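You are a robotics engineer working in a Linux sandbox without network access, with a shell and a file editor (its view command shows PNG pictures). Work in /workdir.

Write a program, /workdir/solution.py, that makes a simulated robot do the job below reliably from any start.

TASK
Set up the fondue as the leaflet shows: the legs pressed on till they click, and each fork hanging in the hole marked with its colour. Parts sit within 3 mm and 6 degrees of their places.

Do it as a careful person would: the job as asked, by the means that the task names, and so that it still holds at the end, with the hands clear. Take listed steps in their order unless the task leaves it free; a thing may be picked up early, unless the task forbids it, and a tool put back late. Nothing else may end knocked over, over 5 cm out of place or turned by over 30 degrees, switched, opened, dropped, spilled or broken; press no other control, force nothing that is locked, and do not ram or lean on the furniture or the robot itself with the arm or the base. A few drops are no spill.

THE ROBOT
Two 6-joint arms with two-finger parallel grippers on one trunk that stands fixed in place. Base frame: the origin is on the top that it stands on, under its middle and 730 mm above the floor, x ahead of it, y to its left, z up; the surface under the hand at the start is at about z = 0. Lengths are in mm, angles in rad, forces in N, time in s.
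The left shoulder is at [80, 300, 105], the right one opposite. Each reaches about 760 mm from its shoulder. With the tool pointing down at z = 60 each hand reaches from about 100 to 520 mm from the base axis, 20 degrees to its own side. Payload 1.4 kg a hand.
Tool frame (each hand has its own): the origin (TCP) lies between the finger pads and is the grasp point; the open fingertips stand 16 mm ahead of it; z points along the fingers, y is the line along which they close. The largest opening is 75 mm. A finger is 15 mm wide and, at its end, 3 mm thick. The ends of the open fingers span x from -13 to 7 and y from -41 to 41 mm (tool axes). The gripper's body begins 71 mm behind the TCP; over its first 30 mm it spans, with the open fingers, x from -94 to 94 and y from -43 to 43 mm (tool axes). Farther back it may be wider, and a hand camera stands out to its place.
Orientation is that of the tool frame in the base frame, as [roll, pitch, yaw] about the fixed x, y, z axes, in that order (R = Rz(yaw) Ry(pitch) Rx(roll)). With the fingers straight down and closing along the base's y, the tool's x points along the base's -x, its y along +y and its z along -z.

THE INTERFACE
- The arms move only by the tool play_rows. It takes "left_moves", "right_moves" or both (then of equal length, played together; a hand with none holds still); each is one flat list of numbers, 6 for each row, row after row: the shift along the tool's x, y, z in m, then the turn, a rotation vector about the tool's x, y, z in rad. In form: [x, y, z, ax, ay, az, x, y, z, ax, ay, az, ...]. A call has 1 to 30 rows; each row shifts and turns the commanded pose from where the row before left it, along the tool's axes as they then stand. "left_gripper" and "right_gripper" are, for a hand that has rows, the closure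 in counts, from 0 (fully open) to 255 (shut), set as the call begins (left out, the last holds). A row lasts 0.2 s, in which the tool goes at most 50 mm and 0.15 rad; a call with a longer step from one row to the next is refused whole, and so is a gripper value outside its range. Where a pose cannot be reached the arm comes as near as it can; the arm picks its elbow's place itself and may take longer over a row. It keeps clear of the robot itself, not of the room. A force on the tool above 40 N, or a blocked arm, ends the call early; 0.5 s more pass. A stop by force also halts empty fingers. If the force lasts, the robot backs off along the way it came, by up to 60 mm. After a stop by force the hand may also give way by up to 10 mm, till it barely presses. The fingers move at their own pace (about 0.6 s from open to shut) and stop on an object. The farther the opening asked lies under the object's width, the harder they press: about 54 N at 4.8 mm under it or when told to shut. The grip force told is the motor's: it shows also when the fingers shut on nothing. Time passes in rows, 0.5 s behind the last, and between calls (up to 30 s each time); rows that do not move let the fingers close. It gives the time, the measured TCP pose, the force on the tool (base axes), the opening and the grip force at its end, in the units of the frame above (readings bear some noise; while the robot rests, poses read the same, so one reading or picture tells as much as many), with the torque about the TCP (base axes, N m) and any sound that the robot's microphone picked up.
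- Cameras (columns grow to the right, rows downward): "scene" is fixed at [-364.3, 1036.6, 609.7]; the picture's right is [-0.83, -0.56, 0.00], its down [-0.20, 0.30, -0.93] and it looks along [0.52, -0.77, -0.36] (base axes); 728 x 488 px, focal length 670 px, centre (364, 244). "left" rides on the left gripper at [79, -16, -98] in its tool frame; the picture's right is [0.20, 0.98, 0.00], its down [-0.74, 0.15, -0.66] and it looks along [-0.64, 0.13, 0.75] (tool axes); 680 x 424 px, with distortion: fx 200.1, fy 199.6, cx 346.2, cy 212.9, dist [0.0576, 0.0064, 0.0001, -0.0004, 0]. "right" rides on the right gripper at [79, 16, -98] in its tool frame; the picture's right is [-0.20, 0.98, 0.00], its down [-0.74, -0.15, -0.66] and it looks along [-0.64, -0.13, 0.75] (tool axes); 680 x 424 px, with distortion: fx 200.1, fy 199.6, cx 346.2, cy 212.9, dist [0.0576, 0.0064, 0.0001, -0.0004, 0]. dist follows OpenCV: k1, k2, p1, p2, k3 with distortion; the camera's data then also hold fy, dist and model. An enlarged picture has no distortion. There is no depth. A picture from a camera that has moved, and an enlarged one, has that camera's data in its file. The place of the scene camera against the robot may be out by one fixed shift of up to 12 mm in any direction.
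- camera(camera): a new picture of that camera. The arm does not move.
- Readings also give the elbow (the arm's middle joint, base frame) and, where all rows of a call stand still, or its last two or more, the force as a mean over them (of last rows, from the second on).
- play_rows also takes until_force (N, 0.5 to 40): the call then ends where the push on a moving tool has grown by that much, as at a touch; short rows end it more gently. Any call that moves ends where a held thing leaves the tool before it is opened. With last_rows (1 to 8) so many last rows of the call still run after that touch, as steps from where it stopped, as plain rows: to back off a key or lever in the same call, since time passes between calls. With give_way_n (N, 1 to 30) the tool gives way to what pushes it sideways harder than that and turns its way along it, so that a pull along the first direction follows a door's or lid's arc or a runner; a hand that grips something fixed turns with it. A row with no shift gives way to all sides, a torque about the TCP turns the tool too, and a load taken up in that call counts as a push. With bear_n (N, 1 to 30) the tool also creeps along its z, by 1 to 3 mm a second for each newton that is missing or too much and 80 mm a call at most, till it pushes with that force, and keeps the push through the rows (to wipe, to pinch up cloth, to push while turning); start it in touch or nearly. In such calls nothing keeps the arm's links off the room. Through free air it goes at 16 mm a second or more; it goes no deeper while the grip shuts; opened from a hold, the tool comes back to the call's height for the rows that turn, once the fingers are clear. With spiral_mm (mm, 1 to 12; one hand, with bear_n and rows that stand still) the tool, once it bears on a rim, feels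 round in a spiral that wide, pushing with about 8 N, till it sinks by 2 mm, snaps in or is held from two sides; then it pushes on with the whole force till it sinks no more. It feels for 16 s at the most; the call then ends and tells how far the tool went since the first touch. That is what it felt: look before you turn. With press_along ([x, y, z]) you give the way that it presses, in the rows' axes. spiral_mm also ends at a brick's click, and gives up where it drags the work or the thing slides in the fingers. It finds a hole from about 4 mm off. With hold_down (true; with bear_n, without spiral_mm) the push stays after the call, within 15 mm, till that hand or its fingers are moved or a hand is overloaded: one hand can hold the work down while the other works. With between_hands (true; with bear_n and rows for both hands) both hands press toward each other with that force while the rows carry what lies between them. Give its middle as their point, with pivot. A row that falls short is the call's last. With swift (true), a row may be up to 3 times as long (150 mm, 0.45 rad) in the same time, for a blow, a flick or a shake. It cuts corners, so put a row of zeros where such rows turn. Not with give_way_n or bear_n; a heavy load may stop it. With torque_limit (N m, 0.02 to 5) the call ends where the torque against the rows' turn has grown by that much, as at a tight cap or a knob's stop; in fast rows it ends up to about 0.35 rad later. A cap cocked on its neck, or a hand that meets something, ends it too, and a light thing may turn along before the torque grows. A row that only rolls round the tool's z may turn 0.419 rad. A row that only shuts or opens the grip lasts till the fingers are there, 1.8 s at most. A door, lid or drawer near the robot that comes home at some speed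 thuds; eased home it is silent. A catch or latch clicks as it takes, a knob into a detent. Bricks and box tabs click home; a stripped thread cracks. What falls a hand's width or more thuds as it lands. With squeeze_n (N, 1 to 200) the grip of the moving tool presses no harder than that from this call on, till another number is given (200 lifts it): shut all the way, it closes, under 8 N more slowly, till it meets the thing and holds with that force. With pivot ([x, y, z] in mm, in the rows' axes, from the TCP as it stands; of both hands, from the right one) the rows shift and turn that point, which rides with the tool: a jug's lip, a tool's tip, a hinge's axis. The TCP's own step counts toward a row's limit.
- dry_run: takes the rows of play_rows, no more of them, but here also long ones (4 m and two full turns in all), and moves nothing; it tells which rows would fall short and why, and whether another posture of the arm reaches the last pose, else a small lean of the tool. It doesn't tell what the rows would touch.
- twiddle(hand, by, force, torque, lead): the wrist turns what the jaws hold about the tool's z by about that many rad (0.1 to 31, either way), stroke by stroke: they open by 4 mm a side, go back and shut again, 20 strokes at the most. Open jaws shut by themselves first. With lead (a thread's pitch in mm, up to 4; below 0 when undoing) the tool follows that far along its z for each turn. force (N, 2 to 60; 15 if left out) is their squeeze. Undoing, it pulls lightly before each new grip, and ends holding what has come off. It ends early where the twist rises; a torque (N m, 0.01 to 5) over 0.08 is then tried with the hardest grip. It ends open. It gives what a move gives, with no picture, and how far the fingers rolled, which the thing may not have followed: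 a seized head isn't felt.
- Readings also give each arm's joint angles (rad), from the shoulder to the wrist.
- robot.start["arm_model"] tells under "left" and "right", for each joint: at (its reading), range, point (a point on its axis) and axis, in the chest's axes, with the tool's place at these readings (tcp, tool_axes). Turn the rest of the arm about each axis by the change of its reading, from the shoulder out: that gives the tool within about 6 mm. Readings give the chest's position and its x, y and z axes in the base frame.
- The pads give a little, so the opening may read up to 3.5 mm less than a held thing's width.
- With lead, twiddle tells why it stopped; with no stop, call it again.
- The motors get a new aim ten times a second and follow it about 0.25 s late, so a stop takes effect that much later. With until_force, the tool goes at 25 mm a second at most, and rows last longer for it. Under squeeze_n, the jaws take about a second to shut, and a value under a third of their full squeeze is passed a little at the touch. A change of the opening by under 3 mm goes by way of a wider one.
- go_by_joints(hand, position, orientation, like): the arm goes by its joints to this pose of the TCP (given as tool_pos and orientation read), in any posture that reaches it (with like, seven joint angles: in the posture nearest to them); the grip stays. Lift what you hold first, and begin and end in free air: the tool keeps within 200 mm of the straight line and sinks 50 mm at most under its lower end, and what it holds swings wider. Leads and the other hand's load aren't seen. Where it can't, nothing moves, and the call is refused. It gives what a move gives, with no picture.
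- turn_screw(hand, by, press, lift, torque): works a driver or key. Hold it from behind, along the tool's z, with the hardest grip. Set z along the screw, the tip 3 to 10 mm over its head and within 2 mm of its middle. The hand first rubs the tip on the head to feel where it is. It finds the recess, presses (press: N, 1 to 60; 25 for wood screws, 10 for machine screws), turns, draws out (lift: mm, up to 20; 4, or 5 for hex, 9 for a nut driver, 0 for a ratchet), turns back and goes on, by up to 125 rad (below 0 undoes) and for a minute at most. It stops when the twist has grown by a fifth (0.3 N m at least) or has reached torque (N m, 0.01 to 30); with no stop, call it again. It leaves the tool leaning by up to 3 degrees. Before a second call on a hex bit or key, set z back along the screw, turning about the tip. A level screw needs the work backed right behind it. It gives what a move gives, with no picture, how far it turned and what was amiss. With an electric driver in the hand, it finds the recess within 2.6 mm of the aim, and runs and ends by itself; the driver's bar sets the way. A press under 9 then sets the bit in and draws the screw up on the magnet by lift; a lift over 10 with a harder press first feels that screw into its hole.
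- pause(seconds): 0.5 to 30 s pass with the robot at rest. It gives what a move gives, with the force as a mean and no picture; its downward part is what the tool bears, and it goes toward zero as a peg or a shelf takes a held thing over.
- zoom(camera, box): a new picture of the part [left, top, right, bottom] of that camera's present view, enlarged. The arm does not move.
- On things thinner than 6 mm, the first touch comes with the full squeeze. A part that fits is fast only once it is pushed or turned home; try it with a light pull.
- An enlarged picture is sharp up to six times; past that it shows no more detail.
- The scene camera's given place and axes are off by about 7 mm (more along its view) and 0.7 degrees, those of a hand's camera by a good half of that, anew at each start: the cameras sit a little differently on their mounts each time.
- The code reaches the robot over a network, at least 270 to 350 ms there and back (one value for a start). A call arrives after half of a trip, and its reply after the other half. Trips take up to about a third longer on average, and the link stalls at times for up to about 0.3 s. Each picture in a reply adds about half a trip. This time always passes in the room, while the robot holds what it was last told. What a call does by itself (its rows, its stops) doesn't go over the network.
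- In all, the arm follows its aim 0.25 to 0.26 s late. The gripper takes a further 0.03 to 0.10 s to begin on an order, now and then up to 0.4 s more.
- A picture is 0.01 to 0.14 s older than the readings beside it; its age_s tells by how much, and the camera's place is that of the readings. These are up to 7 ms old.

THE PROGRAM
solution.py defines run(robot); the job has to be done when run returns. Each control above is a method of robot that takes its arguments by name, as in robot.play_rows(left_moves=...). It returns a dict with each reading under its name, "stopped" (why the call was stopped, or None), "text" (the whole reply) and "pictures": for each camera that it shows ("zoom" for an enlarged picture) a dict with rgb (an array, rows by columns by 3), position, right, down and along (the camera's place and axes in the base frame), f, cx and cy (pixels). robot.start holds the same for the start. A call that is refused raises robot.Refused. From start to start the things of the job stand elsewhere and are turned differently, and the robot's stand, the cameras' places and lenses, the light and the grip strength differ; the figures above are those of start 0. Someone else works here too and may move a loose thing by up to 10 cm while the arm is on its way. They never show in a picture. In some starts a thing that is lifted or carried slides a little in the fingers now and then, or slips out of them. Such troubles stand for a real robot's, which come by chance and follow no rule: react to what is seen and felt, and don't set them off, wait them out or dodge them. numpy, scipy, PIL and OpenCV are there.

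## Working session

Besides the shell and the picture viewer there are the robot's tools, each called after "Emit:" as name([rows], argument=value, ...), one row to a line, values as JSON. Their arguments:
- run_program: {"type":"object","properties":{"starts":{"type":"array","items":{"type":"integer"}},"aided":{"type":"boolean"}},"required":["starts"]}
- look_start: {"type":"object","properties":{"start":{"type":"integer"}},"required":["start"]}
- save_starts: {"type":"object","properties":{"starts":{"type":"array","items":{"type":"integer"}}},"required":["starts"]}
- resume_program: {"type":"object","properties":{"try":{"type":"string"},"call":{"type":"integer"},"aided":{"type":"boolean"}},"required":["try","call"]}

Start 0 reads:
t: 0.0
left_tool_pos: [396.7, 295.8, 121.9]
left_orientation: [-3.134, -0.005, -3.141]
left_ft_force: [-1.0, -0.1, -0.3]
left_moment: [0.01, -0.02, 0.01]
left_opening: 75.0
left_gripper_force: 0.1
left_joint angles: [0.009, 0.431, 0.0, 1.311, 1.405, 1.564, 0.009]
left_elbow: [190.0, 299.1, 345.0]
right_tool_pos: [397.6, -295.9, 124.6]
right_orientation: [3.133, -0.014, -3.139]
right_ft_force: [-0.2, 0.3, 0.4]
right_moment: [0.0, 0.01, -0.02]
right_opening: 75.0
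right_gripper_force: 0.0
right_joint angles: [0.007, 0.445, 0.0, 1.285, 1.428, 1.562, 0.007]
right_elbow: [193.0, -299.0, 343.1]
chest position: [0.1, -0.0, 105.0]
chest axes: [[1.0, 0.0, 0.0], [0.0, 1.0, 0.0], [0.0, 0.0, 1.0]]
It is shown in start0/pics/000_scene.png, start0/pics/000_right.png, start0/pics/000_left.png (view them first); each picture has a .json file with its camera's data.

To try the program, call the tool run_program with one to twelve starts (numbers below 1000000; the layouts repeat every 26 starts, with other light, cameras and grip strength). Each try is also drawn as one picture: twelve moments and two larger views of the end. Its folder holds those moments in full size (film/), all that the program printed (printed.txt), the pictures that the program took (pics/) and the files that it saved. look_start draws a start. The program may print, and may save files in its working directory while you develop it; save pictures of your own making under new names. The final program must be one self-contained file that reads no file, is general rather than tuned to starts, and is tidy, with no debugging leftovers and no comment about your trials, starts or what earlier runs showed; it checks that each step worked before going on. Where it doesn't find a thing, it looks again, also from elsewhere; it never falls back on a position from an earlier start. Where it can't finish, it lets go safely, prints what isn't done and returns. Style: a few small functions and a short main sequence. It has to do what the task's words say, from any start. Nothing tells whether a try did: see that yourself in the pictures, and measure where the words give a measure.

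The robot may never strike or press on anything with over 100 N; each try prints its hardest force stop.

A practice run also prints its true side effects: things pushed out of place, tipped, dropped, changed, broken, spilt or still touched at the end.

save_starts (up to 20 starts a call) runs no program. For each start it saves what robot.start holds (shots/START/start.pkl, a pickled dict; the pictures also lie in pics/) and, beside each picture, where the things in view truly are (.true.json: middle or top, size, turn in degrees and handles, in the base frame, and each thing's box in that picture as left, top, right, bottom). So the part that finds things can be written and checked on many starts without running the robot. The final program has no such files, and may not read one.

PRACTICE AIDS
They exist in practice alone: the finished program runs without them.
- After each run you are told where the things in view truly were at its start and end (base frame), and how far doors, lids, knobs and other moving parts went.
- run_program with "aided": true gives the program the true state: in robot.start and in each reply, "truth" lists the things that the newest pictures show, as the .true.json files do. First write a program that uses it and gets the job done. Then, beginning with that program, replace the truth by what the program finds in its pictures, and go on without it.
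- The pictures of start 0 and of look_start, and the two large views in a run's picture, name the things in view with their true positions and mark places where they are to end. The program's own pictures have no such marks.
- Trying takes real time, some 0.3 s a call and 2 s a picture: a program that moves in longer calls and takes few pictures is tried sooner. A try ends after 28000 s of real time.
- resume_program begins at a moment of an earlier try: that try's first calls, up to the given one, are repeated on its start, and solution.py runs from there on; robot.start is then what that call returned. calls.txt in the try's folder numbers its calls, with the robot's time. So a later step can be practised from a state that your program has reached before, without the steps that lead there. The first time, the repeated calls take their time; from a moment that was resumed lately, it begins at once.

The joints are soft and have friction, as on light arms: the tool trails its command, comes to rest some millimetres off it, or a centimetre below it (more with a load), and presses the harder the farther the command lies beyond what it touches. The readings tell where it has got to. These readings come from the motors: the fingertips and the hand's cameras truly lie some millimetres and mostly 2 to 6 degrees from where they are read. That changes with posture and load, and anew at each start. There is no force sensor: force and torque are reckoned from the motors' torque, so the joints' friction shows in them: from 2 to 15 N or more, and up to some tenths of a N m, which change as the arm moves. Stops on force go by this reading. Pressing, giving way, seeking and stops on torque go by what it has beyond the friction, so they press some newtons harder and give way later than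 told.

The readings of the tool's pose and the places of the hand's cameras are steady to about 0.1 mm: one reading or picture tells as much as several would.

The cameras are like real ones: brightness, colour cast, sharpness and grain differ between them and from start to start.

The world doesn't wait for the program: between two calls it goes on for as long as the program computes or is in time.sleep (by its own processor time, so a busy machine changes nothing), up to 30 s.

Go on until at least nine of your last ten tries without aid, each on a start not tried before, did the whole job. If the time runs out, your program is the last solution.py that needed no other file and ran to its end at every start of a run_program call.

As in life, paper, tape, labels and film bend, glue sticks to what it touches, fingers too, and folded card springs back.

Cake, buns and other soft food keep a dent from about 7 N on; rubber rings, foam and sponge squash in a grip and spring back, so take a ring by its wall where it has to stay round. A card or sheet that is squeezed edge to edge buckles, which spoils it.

```bash
cd /workdir; ls -laR . | head -50; cat start0/pics/*.json; nproc; free -g; python3 -c "import cv2, scipy, numpy; print(cv2.__version__, scipy.__version__, numpy.__version__)"
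```

```text
.:
total 16
drwxr-xr-x  4 agent agent 4096 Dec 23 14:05 .
drwxr-xr-x 22 root  root  4096 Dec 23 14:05 ..
drwxr-xr-x  2 agent agent 4096 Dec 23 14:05 pics
drwxr-xr-x  3 agent agent 4096 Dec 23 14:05 start0

./pics:
total 8
drwxr-xr-x 2 agent agent 4096 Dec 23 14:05 .
drwxr-xr-x 4 agent agent 4096 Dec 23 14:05 ..

./start0:
total 12
drwxr-xr-x 3 agent agent 4096 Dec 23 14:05 .
drwxr-xr-x 4 agent agent 4096 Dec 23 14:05 ..
drwxr-xr-x 2 agent agent 4096 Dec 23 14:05 pics

./start0/pics:
total 1356
drwxr-xr-x 2 agent agent   4096 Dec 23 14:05 .
drwxr-xr-x 3 agent agent   4096 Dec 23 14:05 ..
-rw-r--r-- 1 agent agent    272 Jan  1  1970 000_left.json
-rw-r--r-- 1 agent agent 393228 Jan  1  1970 000_left.png
-rw-r--r-- 1 agent agent    275 Jan  1  1970 000_right.json
-rw-r--r-- 1 agent agent 352727 Jan  1  1970 000_right.png
-rw-r--r-- 1 agent agent    198 Jan  1  1970 000_scene.json
-rw-r--r-- 1 agent agent 612575 Jan  1  1970 000_scene.png
{"position": [318.5, 278.9, 222.0], "right": [-0.204, 0.979, -0.0051], "down": [0.7432, 0.1583, 0.6501], "along": [0.6373, 0.1289, -0.7597], "f": 200.1, "cx": 346.2, "cy": 212.9, "fy": 199.6, "dist": [0.0576, 0.0064, 0.0001, -0.0004, 0], "model": "radial", "age_s": 0.045}{"position": [320.4, -281.2, 223.8], "right": [0.2008, 0.9797, 0.0054], "down": [0.7486, -0.1569, 0.6442], "along": [0.6319, -0.1253, -0.7648], "f": 200.1, "cx": 346.2, "cy": 212.9, "fy": 199.6, "dist": [0.0576, 0.0064, 0.0001, -0.0004, 0], "model": "radial", "age_s": 0.027}{"position": [-364.3, 1036.6, 609.7], "right": [-0.8282, -0.5604, 0.0], "down": [-0.2019, 0.2984, -0.9328], "along": [0.5228, -0.7726, -0.3603], "f": 670.4, "cx": 364.0, "cy": 244.0, "age_s": 0.043}2
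               total        used        free      shared  buff/cache   available
Mem:               3           0           3           0           0           3
Swap:              0           0           0
4.12.0 1.16.1 2.3.5
```

View /workdir/start0/pics/000_scene.png

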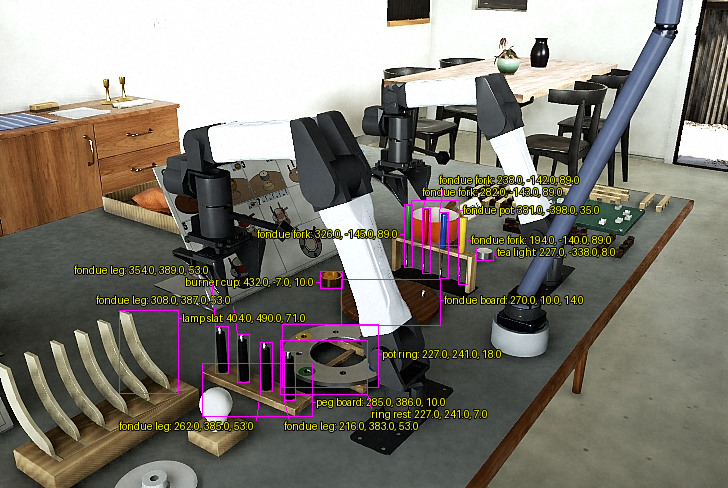

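View /workdir/start0/pics/000_right.png

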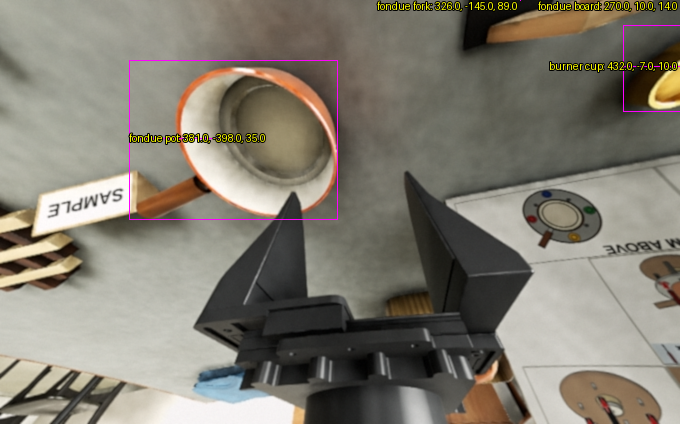

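View /workdir/start0/pics/000_left.png

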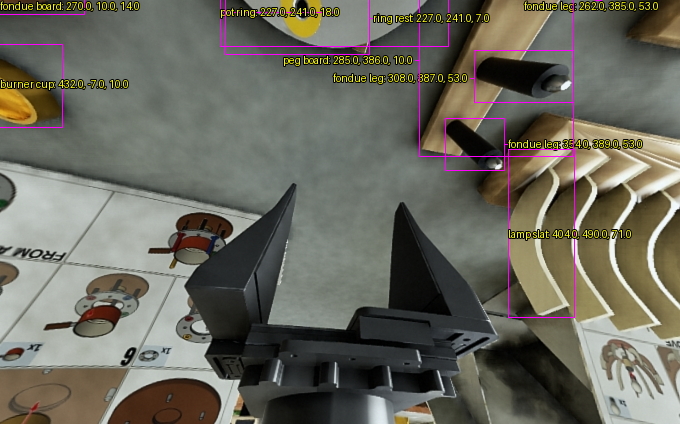

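Emit:
save_starts(starts=[0,1,2,3,4,5,6,7,8,9,10,11,12])

```text
shots/0: start.pkl, pics/000_scene.true.json, pics/000_right.true.json, pics/000_left.true.json
shots/1: start.pkl, pics/000_scene.true.json, pics/000_right.true.json, pics/000_left.true.json
shots/2: start.pkl, pics/000_scene.true.json, pics/000_right.true.json, pics/000_left.true.json
shots/3: start.pkl, pics/000_scene.true.json, pics/000_right.true.json, pics/000_left.true.json
shots/4: start.pkl, pics/000_scene.true.json, pics/000_right.true.json, pics/000_left.true.json
shots/5: start.pkl, pics/000_scene.true.json, pics/000_right.true.json, pics/000_left.true.json
shots/6: start.pkl, pics/000_scene.true.json, pics/000_right.true.json, pics/000_left.true.json
shots/7: start.pkl, pics/000_scene.true.json, pics/000_right.true.json, pics/000_left.true.json
shots/8: start.pkl, pics/000_scene.true.json, pics/000_right.true.json, pics/000_left.true.json
shots/9: start.pkl, pics/000_scene.true.json, pics/000_right.true.json, pics/000_left.true.json
shots/10: start.pkl, pics/000_scene.true.json, pics/000_right.true.json, pics/000_left.true.json
shots/11: start.pkl, pics/000_scene.true.json, pics/000_right.true.json, pics/000_left.true.json
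shots/12: start.pkl, pics/000_scene.true.json, pics/000_right.true.json, pics/000_left.true.json
```

Emit:
look_start(start=1)

```text
t: 0.0
left_tool_pos: [396.8, 295.6, 122.4]
left_orientation: [-3.135, -0.007, -3.142]
left_ft_force: [0.7, -0.3, -0.2]
left_moment: [-0.02, 0.03, 0.01]
left_opening: 74.9
left_gripper_force: 0.1
left_joint angles: [0.009, 0.433, 0.0, 1.309, 1.407, 1.564, 0.009]
left_elbow: [191.1, 299.0, 345.0]
right_tool_pos: [396.6, -295.3, 123.9]
right_orientation: [3.135, -0.02, -3.141]
right_ft_force: [0.1, -0.4, -0.4]
right_moment: [0.02, 0.0, 0.01]
right_opening: 74.9
right_gripper_force: 0.1
right_joint angles: [0.009, 0.445, 0.0, 1.285, 1.429, 1.564, 0.01]
right_elbow: [194.1, -299.0, 343.0]
chest position: [0.1, -0.1, 105.0]
chest axes: [[1.0, 0.0, 0.0], [0.0, 1.0, 0.0], [0.0, 0.0, 1.0]]
pictures: runs/002_start1/pics/000_scene.png, runs/002_start1/pics/000_right.png, runs/002_start1/pics/000_left.png
```

```bash
cd /workdir; ls shots/0 shots/0/pics; cat shots/0/pics/000_scene.true.json; echo; cat shots/0/pics/000_right.true.json; python3 -c "
import pickle
d=pickle.load(open('shots/0/start.pkl','rb'))
for k,v in d.items():
    if k!='pictures': print(k, v)
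"
```

```text
shots/0:
pics
start.pkl

shots/0/pics:
000_left.json
000_left.png
000_left.true.json
000_right.json
000_right.png
000_right.true.json
000_scene.json
000_scene.png
000_scene.true.json
{"time_s": 0.0, "things": [{"name": "fondue board", "centre": [270.0, 10.0, 14.0], "size": [200.0, 200.0, 28.0], "yaw": -90.0, "tilt": 0, "foot_top_z": [0.0, 28.0], "box": [341, 279, 440, 325]}, {"name": "burner cup", "centre": [432.0, -7.0, 10.0], "size": [48.0, 48.0, 19.0], "yaw": 132.0, "tilt": 0, "foot_top_z": [0.0, 19.0], "box": [320, 271, 342, 288]}, {"name": "tea light", "centre": [227.0, -338.0, 8.0], "size": [38.0, 38.0, 16.0], "yaw": 9.0, "tilt": 0, "foot_top_z": [0.0, 17.0], "box": [476, 247, 493, 260]}, {"name": "pot ring", "centre": [227.0, 241.0, 18.0], "size": [192.0, 192.0, 7.0], "yaw": -93.0, "tilt": 0, "foot_top_z": [14.0, 21.0], "box": [282, 324, 378, 387]}, {"name": "fondue pot", "centre": [381.0, -398.0, 35.0], "size": [199.0, 117.0, 70.0], "yaw": -82.0, "tilt": 0, "foot_top_z": [0.0, 70.0], "box": [411, 200, 459, 245]}, {"name": "fondue fork", "centre": [282.0, -143.0, 89.0], "size": [14.0, 14.0, 147.0], "yaw": -92.0, "tilt": 0, "foot_top_z": [15.0, 162.0], "box": [422, 208, 430, 273]}, {"name": "fondue fork", "centre": [194.0, -140.0, 89.0], "size": [14.0, 14.0, 147.0], "yaw": -92.0, "tilt": 0, "foot_top_z": [15.0, 162.0], "box": [458, 217, 467, 284]}, {"name": "fondue fork", "centre": [326.0, -145.0, 89.0], "size": [14.0, 14.0, 147.0], "yaw": -92.0, "tilt": 0, "foot_top_z": [15.0, 162.0], "box": [404, 204, 412, 267]}, {"name": "fondue fork", "centre": [238.0, -142.0, 89.0], "size": [14.0, 14.0, 147.0], "yaw": -92.0, "tilt": 0, "foot_top_z": [15.0, 162.0], "box": [439, 212, 448, 278]}, {"name": "fondue leg", "centre": [216.0, 383.0, 53.0], "size": [15.0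, 15.0, 81.0], "yaw": -87.0, "tilt": 0, "foot_top_z": [12.0, 93.0], "box": [284, 351, 295, 400]}, {"name": "fondue leg", "centre": [262.0, 385.0, 53.0], "size": [15.0, 15.0, 81.0], "yaw": -87.0, "tilt": 0, "foot_top_z": [12.0, 93.0], "box": [260, 342, 272, 391]}, {"name": "fondue leg", "centre": [308.0, 387.0, 53.0], "size": [15.0, 15.0, 81.0], "yaw": -87.0, "tilt": 0, "foot_top_z": [12.0, 93.0], "box": [237, 334, 249, 382]}, {"name": "fondue leg", "centre": [354.0, 389.0, 53.0], "size": [15.0, 15.0, 81.0], "yaw": -87.0, "tilt": 0, "foot_top_z": [12.0, 93.0], "box": [215, 326, 228, 373]}, {"name": "peg board", "centre": [285.0, 386.0, 10.0], "size": [190.0, 44.0, 20.0], "yaw": 3.0, "tilt": 0, "foot_top_z": [0.0, 20.0], "box": [202, 363, 312, 416]}, {"name": "lamp slat", "centre": [404.0, 490.0, 71.0], "size": [112.0, 6.0, 127.0], "yaw": 0.0, "tilt": 2, "foot_top_z": [5.0, 136.0], "box": [119, 310, 178, 393]}, {"name": "ring rest", "centre": [227.0, 241.0, 7.0], "size": [102.0, 180.0, 14.0], "yaw": -93.0, "tilt": 0, "foot_top_z": [0.0, 14.0], "box": [280, 340, 367, 394]}]}
{"time_s": 0.0, "things": [{"name": "fondue board", "centre": [270.0, 10.0, 14.0], "size": [200.0, 200.0, 28.0], "yaw": -90.0, "tilt": 0, "foot_top_z": [0.0, 28.0], "box": [682, -84, 823, -36]}, {"name": "burner cup", "centre": [432.0, -7.0, 10.0], "size": [48.0, 48.0, 19.0], "yaw": 132.0, "tilt": 0, "foot_top_z": [0.0, 19.0], "box": [623, 25, 765, 111]}, {"name": "tea light", "centre": [227.0, -338.0, 8.0], "size": [38.0, 38.0, 16.0], "yaw": 9.0, "tilt": 0, "foot_top_z": [0.0, 17.0]}, {"name": "pot ring", "centre": [227.0, 241.0, 18.0], "size": [192.0, 192.0, 7.0], "yaw": -93.0, "tilt": 0, "foot_top_z": [14.0, 21.0]}, {"name": "fondue pot", "centre": [381.0, -398.0, 35.0], "size": [199.0, 117.0, 70.0],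 "yaw": -82.0, "tilt": 0, "foot_top_z": [0.0, 70.0], "box": [129, 60, 337, 219]}, {"name": "fondue fork", "centre": [282.0, -143.0, 89.0], "size": [14.0, 14.0, 147.0], "yaw": -92.0, "tilt": 0, "foot_top_z": [15.0, 162.0]}, {"name": "fondue fork", "centre": [194.0, -140.0, 89.0], "size": [14.0, 14.0, 147.0], "yaw": -92.0, "tilt": 0, "foot_top_z": [15.0, 162.0]}, {"name": "fondue fork", "centre": [326.0, -145.0, 89.0], "size": [14.0, 14.0, 147.0], "yaw": -92.0, "tilt": 0, "foot_top_z": [15.0, 162.0], "box": [524, -34, 542, -26]}, {"name": "fondue fork", "centre": [238.0, -142.0, 89.0], "size": [14.0, 14.0, 147.0], "yaw": -92.0, "tilt": 0, "foot_top_z": [15.0, 162.0]}, {"name": "fondue leg", "centre": [216.0, 383.0, 53.0], "size": [15.0, 15.0, 81.0], "yaw": -87.0, "tilt": 0, "foot_top_z": [12.0, 93.0]}, {"name": "fondue leg", "centre": [262.0, 385.0, 53.0], "size": [15.0, 15.0, 81.0], "yaw": -87.0, "tilt": 0, "foot_top_z": [12.0, 93.0]}, {"name": "fondue leg", "centre": [308.0, 387.0, 53.0], "size": [15.0, 15.0, 81.0], "yaw": -87.0, "tilt": 0, "foot_top_z": [12.0, 93.0]}, {"name": "fondue leg", "centre": [354.0, 389.0, 53.0], "size": [15.0, 15.0, 81.0], "yaw": -87.0, "tilt": 0, "foot_top_z": [12.0, 93.0]}, {"name": "peg board", "centre": [285.0, 386.0, 10.0], "size": [190.0, 44.0, 20.0], "yaw": 3.0, "tilt": 0, "foot_top_z": [0.0, 20.0]}, {"name": "lamp slat", "centre": [404.0, 490.0, 71.0], "size": [112.0, 6.0, 127.0], "yaw": 0.0, "tilt": 2, "foot_top_z": [5.0, 136.0]}, {"name": "ring rest", "centre": [227.0, 241.0, 7.0], "size": [102.0, 180.0, 14.0], "yaw": -93.0, "tilt": 0, "foot_top_z": [0.0, 14.0]}]}stopped None
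text t: 0.0
left_tool_pos: [396.7, 295.8, 121.9]
left_orientation: [-3.134, -0.005, -3.141]
left_ft_force: [-1.0, -0.1, -0.3]
left_moment: [0.01, -0.02, 0.01]
left_opening: 75.0
left_gripper_force: 0.1
left_joint angles: [0.009, 0.431, 0.0, 1.311, 1.405, 1.564, 0.009]
left_elbow: [190.0, 299.1, 345.0]
right_tool_pos: [397.6, -295.9, 124.6]
right_orientation: [3.133, -0.014, -3.139]
right_ft_force: [-0.2, 0.3, 0.4]
right_moment: [0.0, 0.01, -0.02]
right_opening: 75.0
right_gripper_force: 0.0
right_joint angles: [0.007, 0.445, 0.0, 1.285, 1.428, 1.562, 0.007]
right_elbow: [193.0, -299.0, 343.1]
chest position: [0.1, -0.0, 105.0]
chest axes: [[1.0, 0.0, 0.0], [0.0, 1.0, 0.0], [0.0, 0.0, 1.0]]
t 0.0
left_tool_pos [396.7, 295.8, 121.9]
left_orientation [-3.134, -0.005, -3.141]
left_ft_force [-1.0, -0.1, -0.3]
left_moment [0.01, -0.02, 0.01]
left_opening 75.0
left_gripper_force 0.1
left_joint angles [0.009, 0.431, 0.0, 1.311, 1.405, 1.564, 0.009]
left_elbow [190.0, 299.1, 345.0]
right_tool_pos [397.6, -295.9, 124.6]
right_orientation [3.133, -0.014, -3.139]
right_ft_force [-0.2, 0.3, 0.4]
right_moment [0.0, 0.01, -0.02]
right_opening 75.0
right_gripper_force 0.0
right_joint angles [0.007, 0.445, 0.0, 1.285, 1.428, 1.562, 0.007]
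right_elbow [193.0, -299.0, 343.1]
chest position [0.1, -0.0, 105.0]
chest axes [[1.0, 0.0, 0.0], [0.0, 1.0, 0.0], [0.0, 0.0, 1.0]]
arm_model {'left': {'at': [0.00838, 0.43179, 0.0, 1.31057, 1.40516, 1.56399, 0.00908], 'range': [[-2.58309, 3.01942], [-1.53589, 2.05949], [0.0, 0.0], [0.03491, 3.05433], [-1.53589, 1.53589], [0.03491, 3.10669], [-2.05949, 2.05949]], 'point': [[60.0, 300.0, -40.9], [80.0, 299.8, 0.0], [80.0, 299.8, 0.0], [190.5, 298.9, 239.8], [442.1, 296.7, 257.1], [481.2, 296.4, 182.9], [441.5, 296.5, 147.8]], 'axis': [[0.0, 0.0, -1.0], [0.0085, 1.0, 0.0], [0.0, 0.0, 0.0], [0.0085, 1.0, 0.0], [0.0085, 1.0, 0.0], [0.9999, -0.0085, -0.0059], [0.006, 0.0067, 1.0]], 'slides': [False, False, False, False, False, False, False], 'tcp': [396.7, 295.6, 17.1], 'tool_axes': [[-1.0, -0.0006, 0.006], [-0.0006, 1.0, -0.0067], [-0.006, -0.0067, -1.0]]}, 'right': {'at': [0.00768, 0.44436, 0.0, 1.28386, 1.42698, 1.56259, 0.00628], 'range': [[-2.58309, 3.01942], [-1.53589, 2.05949], [0.0, 0.0], [0.03491, 3.05433], [-1.53589, 1.53589], [0.03491, 3.10669], [-2.05949, 2.05949]], 'point': [[60.0, -300.0, -40.9], [80.0, -299.8, 0.0], [80.0, -299.8, 0.0], [193.5, -298.9, 238.4], [444.9, -297.0, 259.2], [483.3, -296.7, 184.7], [443.4, -296.7, 149.9]], 'axis': [[0.0, 0.0, 1.0], [-0.0078, 1.0, 0.0], [0.0, 0.0, 0.0], [-0.0078, 1.0, 0.0], [-0.0078, 1.0, 0.0], [-0.9999, -0.0078, 0.0137], [-0.0137, 0.0081, -0.9999]], 'slides': [False, False, False, False, False, False, False], 'tcp': [397.6, -295.7, 19.6], 'tool_axes': [[-0.9999, -0.0015, 0.0137], [-0.0014, 1.0, 0.0081], [-0.0137, 0.0081, -0.9999]]}}
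```

View /workdir/runs/002_start1/pics/000_scene.png

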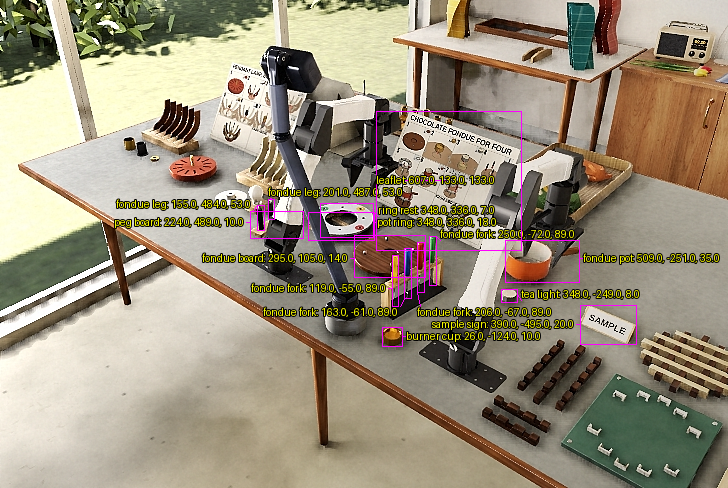

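Emit:
save_starts(starts=[13,14,15,16,17,18,19,20,21,22,23,24,25])

```text
shots/13: start.pkl, pics/000_scene.true.json, pics/000_right.true.json, pics/000_left.true.json
shots/14: start.pkl, pics/000_scene.true.json, pics/000_right.true.json, pics/000_left.true.json
shots/15: start.pkl, pics/000_scene.true.json, pics/000_right.true.json, pics/000_left.true.json
shots/16: start.pkl, pics/000_scene.true.json, pics/000_right.true.json, pics/000_left.true.json
shots/17: start.pkl, pics/000_scene.true.json, pics/000_right.true.json, pics/000_left.true.json
shots/18: start.pkl, pics/000_scene.true.json, pics/000_right.true.json, pics/000_left.true.json
shots/19: start.pkl, pics/000_scene.true.json, pics/000_right.true.json, pics/000_left.true.json
shots/20: start.pkl, pics/000_scene.true.json, pics/000_right.true.json, pics/000_left.true.json
shots/21: start.pkl, pics/000_scene.true.json, pics/000_right.true.json, pics/000_left.true.json
shots/22: start.pkl, pics/000_scene.true.json, pics/000_right.true.json, pics/000_left.true.json
shots/23: start.pkl, pics/000_scene.true.json, pics/000_right.true.json, pics/000_left.true.json
shots/24: start.pkl, pics/000_scene.true.json, pics/000_right.true.json, pics/000_left.true.json
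shots/25: start.pkl, pics/000_scene.true.json, pics/000_right.true.json, pics/000_left.true.json
```

```bash
cd /workdir; mkdir -p dev; cat > dev/common.py <<'E'
import json,pickle,numpy as np,cv2
def truth(s):
    seen={}
    for c in ['scene','left','right']:
        for t in json.load(open(f'/workdir/shots/{s}/pics/000_{c}.true.json'))['things']:
            seen[(t['name'],tuple(t.get('centre',t.get('top',[0]))))]=t
    return list(seen.values())
def start(s): return pickle.load(open(f'/workdir/shots/{s}/start.pkl','rb'))
E
cd dev; python3 -c "
from common import *
for s in range(26):
    d=start(s); p=d['pictures']['scene']
    print('==',s,'cam',p['position'],p['along'],p['f'],p['rgb'].shape,d['pictures']['left']['f'],d['pictures']['left']['rgb'].shape,d['pictures']['left'].get('dist'),d['left_tool_pos'],d['chest position'])
    T=truth(s)
    for n in sorted(set(t['name'] for t in T)):
        print('   ',n,[(t['centre'],t['yaw']) for t in T if t['name']==n], set(tuple(t['size']) for t in T if t['name']==n))
" > layouts.txt; head -120 layouts.txt | sed 's/\.0\b//g'
```

```text
== 0 cam [-364.3 1036.6  609.7] [ 0.5228 -0.7726 -0.3603] 670.4 (488, 728, 3) 200.1 (424, 680, 3) [ 0.0576  0.0064  0.0001 -0.0004  0.    ] [396.7, 295.8, 121.9] [0.1, -0, 105]
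    burner cup [([432, -7, 10], 132)] {(48, 48, 19)}
    fondue board [([270, 10, 14], -90)] {(200, 200, 28)}
    fondue fork [([282, -143, 89], -92), ([194, -140, 89], -92), ([326, -145, 89], -92), ([238, -142, 89], -92)] {(14, 14, 147)}
    fondue leg [([216, 383, 53], -87), ([262, 385, 53], -87), ([308, 387, 53], -87), ([354, 389, 53], -87)] {(15, 15, 81)}
    fondue pot [([381, -398, 35], -82)] {(199, 117, 70)}
    lamp slat [([404, 490, 71], 0)] {(112, 6, 127)}
    peg board [([285, 386, 10], 3)] {(190, 44, 20)}
    pot ring [([227, 241, 18], -93)] {(192, 192, 7)}
    ring rest [([227, 241, 7], -93)] {(102, 180, 14)}
    tea light [([227, -338, 8], 9)] {(38, 38, 16)}
== 1 cam [-931.1 -887.5 1043.4] [ 0.64   0.561 -0.525] 670.4 (488, 728, 3) 200.1 (424, 680, 3) [ 0.0576  0.0064  0.0001 -0.0004  0.    ] [396.8, 295.6, 122.4] [0.1, -0.1, 105]
    burner cup [([26, -124, 10], -97)] {(48, 48, 19)}
    fondue board [([295, 105, 14], -91)] {(200, 200, 28)}
    fondue fork [([206, -67, 89], -98), ([119, -55, 89], -98), ([250, -72, 89], -98), ([163, -61, 89], -98)] {(14, 14, 147)}
    fondue leg [([155, 484, 53], -85), ([201, 487, 53], -85), ([293, 495, 53], -85)] {(15, 15, 81)}
    fondue pot [([509, -251, 35], -40)] {(199, 117, 70)}
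    leaflet [([607, 133, 133], -95)] {(420, 193, 265)}
    peg board [([224, 489, 10], 5)] {(190, 44, 20)}
    pot ring [([348, 336, 18], -95)] {(192, 192, 7)}
    ring rest [([348, 336, 7], -95)] {(102, 180, 14)}
    sample sign [([390, -495, 20], -90)] {(120, 40, 40)}
    tea light [([348, -249, 8], 155)] {(38, 38, 16)}
== 2 cam [  57.5   10.7 1145.9] [ 0.102   0.1142 -0.9882] 609.1 (488, 728, 3) 200.1 (424, 680, 3) [ 0.0576  0.0064  0.0001 -0.0004  0.    ] [397.2, 295.8, 121.8] [0, 0.2, 105.1]
    burner cup [([414, -1, 10], 27)] {(48, 48, 19)}
    fondue board [([263, 61, 14], -89)] {(200, 200, 28)}
    fondue fork [([329, -111, 89], -88), ([241, -115, 89], -88), ([373, -110, 89], -88), ([285, -113, 89], -88)] {(14, 14, 147)}
    fondue leg [([145, 429, 53], -85), ([282, 441, 53], -85)] {(15, 15, 81)}
    fondue pot [([362, -289, 35], 130)] {(199, 117, 70)}
    fork holder [([307, -112, 43], 2)] {(196, 60, 86)}
    lamp slat [([404, 540, 71], 0)] {(112, 6, 127)}
    peg board [([213, 435, 10], 5)] {(190, 44, 20)}
    pot ring [([297, 282, 18], -93)] {(192, 192, 7)}
    ring rest [([297, 282, 7], -93)] {(102, 180, 14)}
    sample sign [([390, -545, 20], -90)] {(120, 40, 40)}
    tea light [([129, -239, 8], -79)] {(38, 38, 16)}
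== 3 cam [-570.3  888.4  883.6] [ 0.5942 -0.5728 -0.5646] 670.4 (488, 728, 3) 200.1 (424, 680, 3) [ 0.0576  0.0064  0.0001 -0.0004  0.    ] [397.3, 295.8, 122.1] [0, 0, 105]
    burner cup [([34, -124, 10], 99)] {(48, 48, 19)}
    fondue board [([277, 97, 14], -90)] {(200, 200, 28)}
    fondue fork [([319, -52, 89], -89), ([231, -54, 89], -89), ([363, -51, 89], -89), ([275, -53, 89], -89)] {(14, 14, 147)}
    fondue leg [([116, 480, 53], -88), ([162, 482, 53], -88), ([208, 484, 53], -88), ([254, 485, 53], -88)] {(15, 15, 81)}
    fondue pot [([354, -194, 35], -1)] {(199, 117, 70)}
    fork holder [([297, -52, 43], 1)] {(196, 60, 86)}
    pot ring [([248, 325, 18], -88)] {(192, 192, 7)}
    ring rest [([248, 325, 7], -88)] {(102, 180, 14)}
    sample sign [([390, -495, 20], -90)] {(120, 40, 40)}
    tea light [([144, -230, 8], 124)] {(38, 38, 16)}
== 4 cam [-142.7  457.3 1412.6] [ 0.2487 -0.1816 -0.9514] 670.4 (488, 728, 3) 200.1 (424, 680, 3) [ 0.0576  0.0064  0.0001 -0.0004  0.    ] [397.2, 295.2, 121.2] [0.1, 0, 105.1]
    burner cup [([133, -150, 10], -104)] {(48, 48, 19)}
    fondue board [([270, 110, 14], -90)] {(200, 200, 28)}
    fondue fork [([312, -40, 89], -90), ([224, -40, 89], -90), ([356, -40, 89], -90), ([268, -40, 89], -90)] {(14, 14, 147)}
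    fondue leg [([225, 522, 53], -98), ([271, 516, 53], -98), ([316, 510, 53], -98), ([362, 504, 53], -98)] {(15, 15, 81)}
    fondue pot [([430, -227, 35], 99)] {(199, 117, 70)}
    leaflet [([588, 181, 133], -103)] {(420, 193, 265)}
    pot ring [([262, 334, 18], -83)] {(192, 192, 7)}
    ring rest [([262, 334, 7], -83)] {(102, 180, 14)}
    sample sign [([390, -495, 20], -90)] {(120, 40, 40)}
    tea light [([297, -188, 8], 138)] {(38, 38, 16)}
== 5 cam [-206.1 -412.6  963.7] [ 0.4367  0.3879 -0.8117] 646.8 (488, 728, 3) 200.1 (424, 680, 3) [ 0.0576  0.0064  0.0001 -0.0004  0.    ] [396, 295.5, 121.3] [-0, 0.2, 104.9]
    burner cup [([15, -103, 10], -99)] {(48, 48, 19)}
    fondue board [([233, 12, 14], -101)] {(200, 200, 28)}
    fondue fork [([332, -159, 89], -87), ([244, -163, 89], -87), ([376, -157, 89], -87), ([288, -161, 89], -87)] {(14, 14, 147)}
    fondue leg [([199, 400, 53], -95), ([245, 396, 53], -95), ([291, 392, 53], -95), ([337, 388, 53], -95)] {(15, 15, 81)}
    fondue pot [([331, -348, 35], -111)] {(199, 117, 70)}
    fork holder [([310, -160, 43], 3)] {(196, 60, 86)}
    peg board [([268, 394, 10], -5)] {(190, 44, 20)}
    pot ring [([291, 245, 18], -92)] {(192, 192, 7)}
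    ring rest [([291, 245, 7], -92)] {(102, 180, 14)}
    tea light [([123, -216, 8], 71)] {(38, 38, 16)}
== 6 cam [-173.2  939.  1067.2] [ 0.3191 -0.609  -0.7262] 670.4 (488, 728, 3) 200.1 (424, 680, 3) [ 0.0576  0.0064  0.0001 -0.0004  0.    ] [396.8, 295.5, 120.7] [-0.1, 0, 105]
    burner cup [([417, 45, 10], 104)] {(48, 48, 19)}
    fondue board [([227, 114, 14], -92)] {(200, 200, 28)}
    fondue fork [([319, -54, 89], -88), ([231, -57, 89], -88), ([363, -52, 89], -88), ([275, -55, 89], -88)] {(14, 14, 147)}
    fondue leg [([247, 521, 53], -89), ([293, 522, 53], -89), ([339, 523, 53], -89), ([385, 524, 53], -89)] {(15, 15, 81)}
    fondue pot [([386, -206, 35], -21)] {(199, 117, 70)}
    leaflet [([601, 162, 133], -91)] {(420, 193, 265)}
    pot ring [([257, 348, 18], -91)] {(192, 192, 7)}
    ring rest [([257, 348, 7], -91)] {(102, 180, 14)}
    sample sign [([390, -495, 20], -90)] {(120, 40, 40)}
    tea light [([31, -177, 8], -160)] {(38, 38, 16)}
== 7 cam [ -87.4 -528.7  827. ] [ 0.321   0.6147 -0.7205] 516.9 (488, 728, 3) 200.1 (424, 680, 3) [ 0.0576  0.0064  0.0001 -0.0004  0.    ] [396, 295, 122.5] [-0, 0, 105]
    burner cup [([44, -170, 10], -73)] {(48, 48, 19)}
    fondue board [([254, 106, 14], -83)] {(200, 200, 28)}
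    fondue fork [([353, -72, 89], -91), ([265, -70, 89], -91), ([397, -72, 89], -91), ([309, -71, 89], -91)] {(14, 14, 147)}
    fondue leg [([231, 502, 53], -90), ([277, 502, 53], -90), ([323, 502, 53], -90), ([369, 502, 53], -90)] {(15, 15, 81)}
    fondue pot [([385, -276, 35], -7)] {(199, 117, 70)}
    leaflet [([552, 226, 133], -91)] {(420, 193, 265)}
    pot ring [([270, 341, 18], -86)] {(192, 192, 7)}
    ring rest [([270, 341, 7], -86)] {(102, 180, 14)}
    sample sign [([390, -495, 20], -90)] {(120, 40, 40)}
    tea light [([183, -153, 8], -40)] {(38, 38, 16)}
== 8 cam [-290.7 -701.9 1012.4] [ 0.4059  0.6279 -0.6641] 670.4 (488, 728, 3) 200.1 (424, 680, 3) [ 0.0576  0.0064  0.0001 -0.0004  0.    ] [396.7, 295.7, 121.2] [-0.1, 0.1, 105]
    burner cup [([230, -128, 10], -72)] {(48, 48, 19)}
    fondue board [([270, 110, 14], -90)] {(200, 200, 28)}
    fondue fork [([300, -44, 89], -93), ([212, -38, 89], -93), ([344, -46, 89], -93), ([256, -41, 89], -93)] {(14, 14, 147)}
    fondue leg [([283, 517, 53], -88), ([329, 519, 53], -88), ([375, 521, 53], -88)] {(15, 15, 81)}
    fondue pot [([379, -247, 35], 0)] {(199, 117, 70)}
    fork holder [([278, -42, 43], -3)] {(196, 60, 86)}
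    peg board [([306, 518, 10], 2)] {(190, 44, 20)}
    pot ring [([315, 331, 18], -86)] {(192, 192, 7)}
    ring rest [([315, 331, 7], -86)] {(102, 180, 14)}
    sample sign [([390, -495, 20], -90)] {(120, 40, 40)}
    tea light [([110, -110, 8], -22)] {(38, 38, 16)}
== 9 cam [-211.7  550.8  886.6] [ 0.3782 -0.4454 -0.8116] 500.2 (488, 728, 3) 200.1 (424, 680, 3) [ 0.0576  0.0064  0.0001 -0.0004  0.    ] [397.3, 295.2, 125.4] [0, -0.1, 105]
    burner cup [([-12, -89, 10], -17)] {(48, 48, 19)}
    fondue board [([259, 60, 14], -87)] {(200, 200, 28)}
    fondue fork [([297, -101, 89], -92), ([209, -98, 89], -92), ([341, -103, 89], -92), ([253, -100, 89], -92)] {(14, 14, 147)}
    fondue leg [([145, 457, 53], -92), ([191, 455, 53], -92), ([237, 453, 53], -92), ([283, 452, 53], -92)] {(15, 15, 81)}
    fondue pot [([373, -293, 35], 100)] {(199, 117, 70)}
    fork holder [([275, -100, 43], -2)] {(196, 60, 86)}
    lamp slat [([404, 540, 71], 0)] {(112, 6, 127)}
    pot ring [([240, 280, 18], -90)] {(192, 192, 7)}
    ring rest [([240, 280, 7], -90)] {(102, 180, 14)}
    tea light [([456, -109, 8], -20)] {(38, 38, 16)}
== 10 cam [-184.1 1225.1 1500.3] [ 0.2438 -0.5736 -0.782 ] 670.4 (488, 728, 3) 200.1 (424, 680, 3) [ 0.0576  0.0064  0.0001 -0.0004  0.    ] [395, 295.8, 118.8] [-0.2, 0, 105]
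    burner cup [([134, -38, 10], -68)] {(48, 48, 19)}
    fondue board [([270, 110, 14], -90)] {(200, 200, 28)}
    fondue fork [([312, -40, 89], -90), ([224, -40, 89], -90), ([356, -40, 89], -90), ([268, -40, 89], -90)] {(14, 14, 147)}
    fondue leg [([136, 510, 53], -91), ([182, 509, 53], -91), ([228, 508, 53], -91), ([274, 506, 53], -91)] {(15, 15, 81)}
    fondue pot [([338, -163, 35], 169)] {(199, 117, 70)}
```

```bash
cd /workdir/dev; python3 -c "
from common import *
for k in range(0,26,6):
    ims=[start(s)['pictures']['scene']['rgb'].copy() for s in range(k,min(k+6,26))]
    ims=[cv2.resize(i,(728,488)) for i in ims]
    for i,im in enumerate(ims): cv2.putText(im,str(k+i),(10,30),0,1,(255,0,0),2)
    while len(ims)<6: ims.append(ims[0]*0)
    m=np.vstack([np.hstack(ims[i:i+2]) for i in (0,2,4)])
    cv2.imwrite(f'm{k}.png',m[...,::-1])
"; python3 -c "import matplotlib; print(matplotlib.__version__)"; pip list 2>/dev/null | head -60
```

```text
Traceback (most recent call last):
  File "<string>", line 1, in <module>
    import matplotlib; print(matplotlib.__version__)
    ^^^^^^^^^^^^^^^^^
ModuleNotFoundError: No module named 'matplotlib'
```

View /workdir/dev/m0.png

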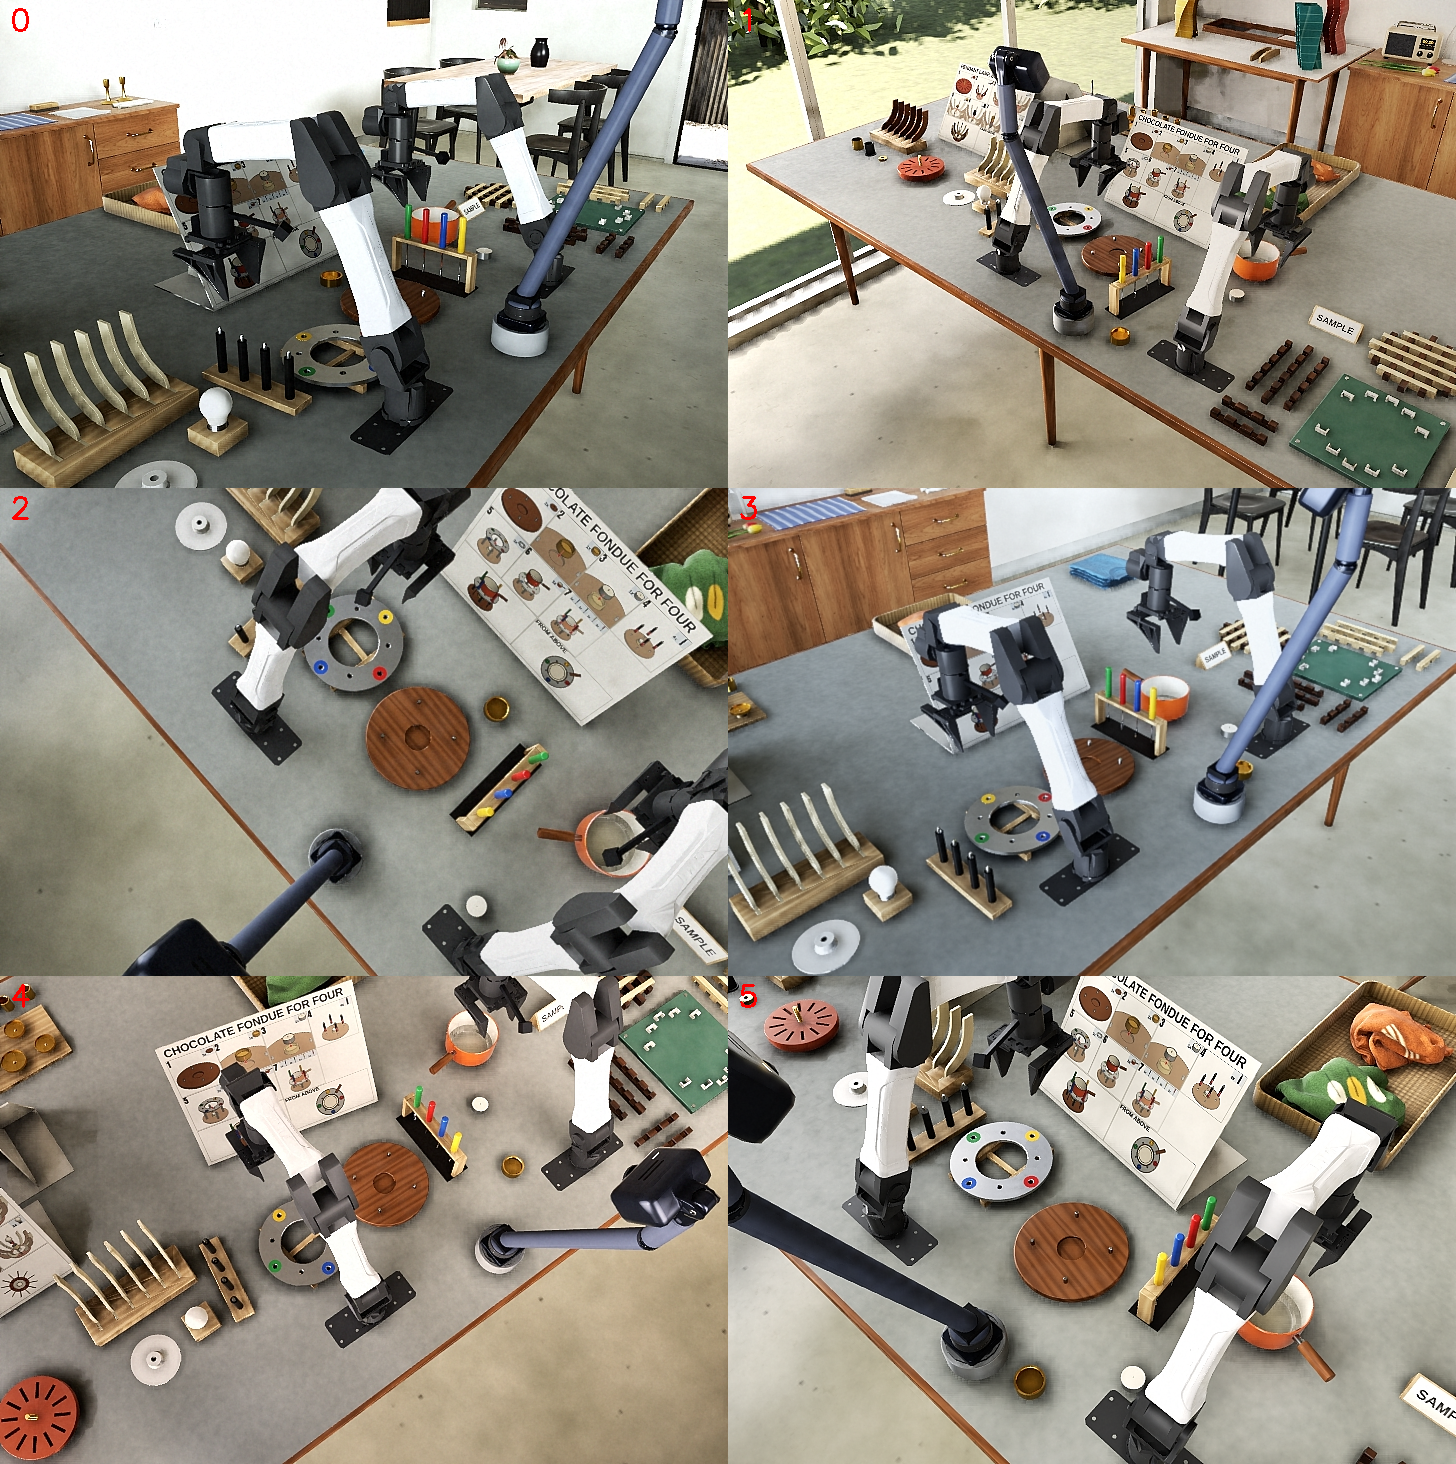

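```bash
cd /workdir/dev; python3 -c "
from common import *
def f(T,n):
    L=[t for t in T if t['name']==n]
    if not L: return '      -       '
    c=np.mean([t['centre'] for t in L],0); return '%4d,%4d,%4d'%(c[0],c[1],L[0]['yaw'])+('' if len(L) in(1,4) else '*')
N=['fondue board','burner cup','tea light','fondue pot','pot ring','fondue fork','fondue leg','leaflet']
print(N)
for s in range(26):
    d=start(s); p=d['pictures']['scene'];T=truth(s)
    print('%2d'%s,'|'.join(f(T,n) for n in N),p['position'].astype(int),int(p['f']))
"
```

```text
['fondue board', 'burner cup', 'tea light', 'fondue pot', 'pot ring', 'fondue fork', 'fondue leg', 'leaflet']
 0  270,  10, -90| 432,  -7, 132| 227,-338,   9| 381,-398, -82| 227, 241, -93| 260,-142, -92| 285, 386, -87|      -        [-364 1036  609] 670
 1  295, 105, -91|  26,-124, -97| 348,-249, 155| 509,-251, -40| 348, 336, -95| 184, -63, -98| 216, 488, -85*| 607, 133, -95 [-931 -887 1043] 670
 2  263,  61, -89| 414,  -1,  27| 129,-239, -79| 362,-289, 130| 297, 282, -93| 307,-112, -88| 213, 435, -85*|      -        [  57   10 1145] 609
 3  277,  97, -90|  34,-124,  99| 144,-230, 124| 354,-194,  -1| 248, 325, -88| 297, -52, -89| 185, 482, -88|      -        [-570  888  883] 670
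 4  270, 110, -90| 133,-150,-104| 297,-188, 138| 430,-227,  99| 262, 334, -83| 290, -40, -90| 293, 513, -98| 588, 181,-103 [-142  457 1412] 670
 5  233,  12,-101|  15,-103, -99| 123,-216,  71| 331,-348,-111| 291, 245, -92| 310,-160, -87| 268, 394, -95|      -        [-206 -412  963] 646
 6  227, 114, -92| 417,  45, 104|  31,-177,-160| 386,-206, -21| 257, 348, -91| 297, -54, -88| 316, 522, -89| 601, 162, -91 [-173  939 1067] 670
 7  254, 106, -83|  44,-170, -73| 183,-153, -40| 385,-276,  -7| 270, 341, -86| 331, -71, -91| 300, 502, -90| 552, 226, -91 [ -87 -528  827] 516
 8  270, 110, -90| 230,-128, -72| 110,-110, -22| 379,-247,   0| 315, 331, -86| 278, -42, -93| 329, 519, -88*|      -        [-290 -701 1012] 670
 9  259,  60, -87| -12, -89, -17| 456,-109, -20| 373,-293, 100| 240, 280, -90| 275,-100, -92| 214, 454, -92|      -        [-211  550  886] 500
10  270, 110, -90| 134, -38, -68| 285,-328,-152| 338,-163, 169| 243, 339, -86| 290, -40, -90| 205, 508, -91| 566, 198,-109 [-184 1225 1500] 670
11  244, 114, -92| 101, -69,-167| 255,-304, 104| 369,-165,   0| 295, 339, -96| 275, -46, -91| 316, 498, -97|      -        [-341 -403  730] 665
12  257, 114, -89| 318,-305, -37|   8,-130,  89| 327,-170,   4| 244, 329, -91| 284, -48, -88| 209, 495, -93| 623, 172, -90 [-231  962 1600] 670
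13  300,   8, -95|  30,-113, 143| 148,-249,  73| 353,-379,-163| 337, 230, -89| 297,-152, -93| 353, 398, -73|      -        [-93 452 928] 551
14  282,-491, -87|  98,-831, -37| 175,-825,-127| 357,-811, 149| 370,-266, -95| 309,-650, -88*| 264, -84, -86|      -        [-605  732 1422] 670
15  254,  43, -88| -13,-235,-177| 164,-134,-180| 364,-279,-138| 359, 291, -85| 316,-107, -90| 360, 461, -98|      -        [-307  701  724] 588
16  288, 112, -89| 113, -95,  69| 180,-269, -11| 403,-225,  94| 283, 332, -94| 282, -39, -90| 326, 489, -79|      -        [ -32 -521  793] 533
17  270, 110, -90|  36,-109,  32| 205,-303,  -3| 360,-266, -81| 310, 331, -89| 226, -65,-101| 132, 491,-101*|      -        [-1617 -1675  1552] 670
18  269,  14, -92| 448,  86, -88| 135,-197, -94| 418,-314,  15| 297, 244, -92| 316,-143, -87| 337, 409, -82|      -        [-638 1277 1051] 670
19  270,  10, -90| 271,-375, 167| 164,-147,  56| 498,-317, -25| 285, 231, -89| 371,-155, -79| 274, 411, -82|      -        [-588 1130 1283] 670
20  286, 112, -90| 414, -96,   1| 158,-217, 134| 346,-286,-135| 288, 330, -88| 217, -38, -89| 207, 527, -91| 584, 112, -81 [  -9  -32 1132] 556
21  296, 104, -91|  85, -81,-113| 173,-165, 119| 392,-292, -57| 268, 334, -97| 282, -62,-101| 346, 484, -89|      -        [-100 -406  952] 504
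22  264,   4, -87|  63,-105, 163| 136,-216, -40| 484,-341, 146| 239, 227, -89| 344,-172, -80| 389, 410, -86|      -        [  58  198 1072] 505
23  281,-197, -92| 224,-474, 158| 209,-617,-148| 377,-535, -91| 282,  33, -88| 352,-368, -78| 251, 194, -77|      -        [-378 -879 1094] 670
24  260, 119, -90| 256,-146, 155| 142,-187,-162| 347,-298,-148| 228, 341, -97| 290, -40, -90| 240, 498, -91| 578,  86,-103 [-624 -648  958] 670
25  270,  10, -90| 156,-331, 162| 171,-239, -83| 327,-334,  71| 224, 223, -89| 306,-153, -90| 370, 395, -88|      -        [-166  782  371] 668
```

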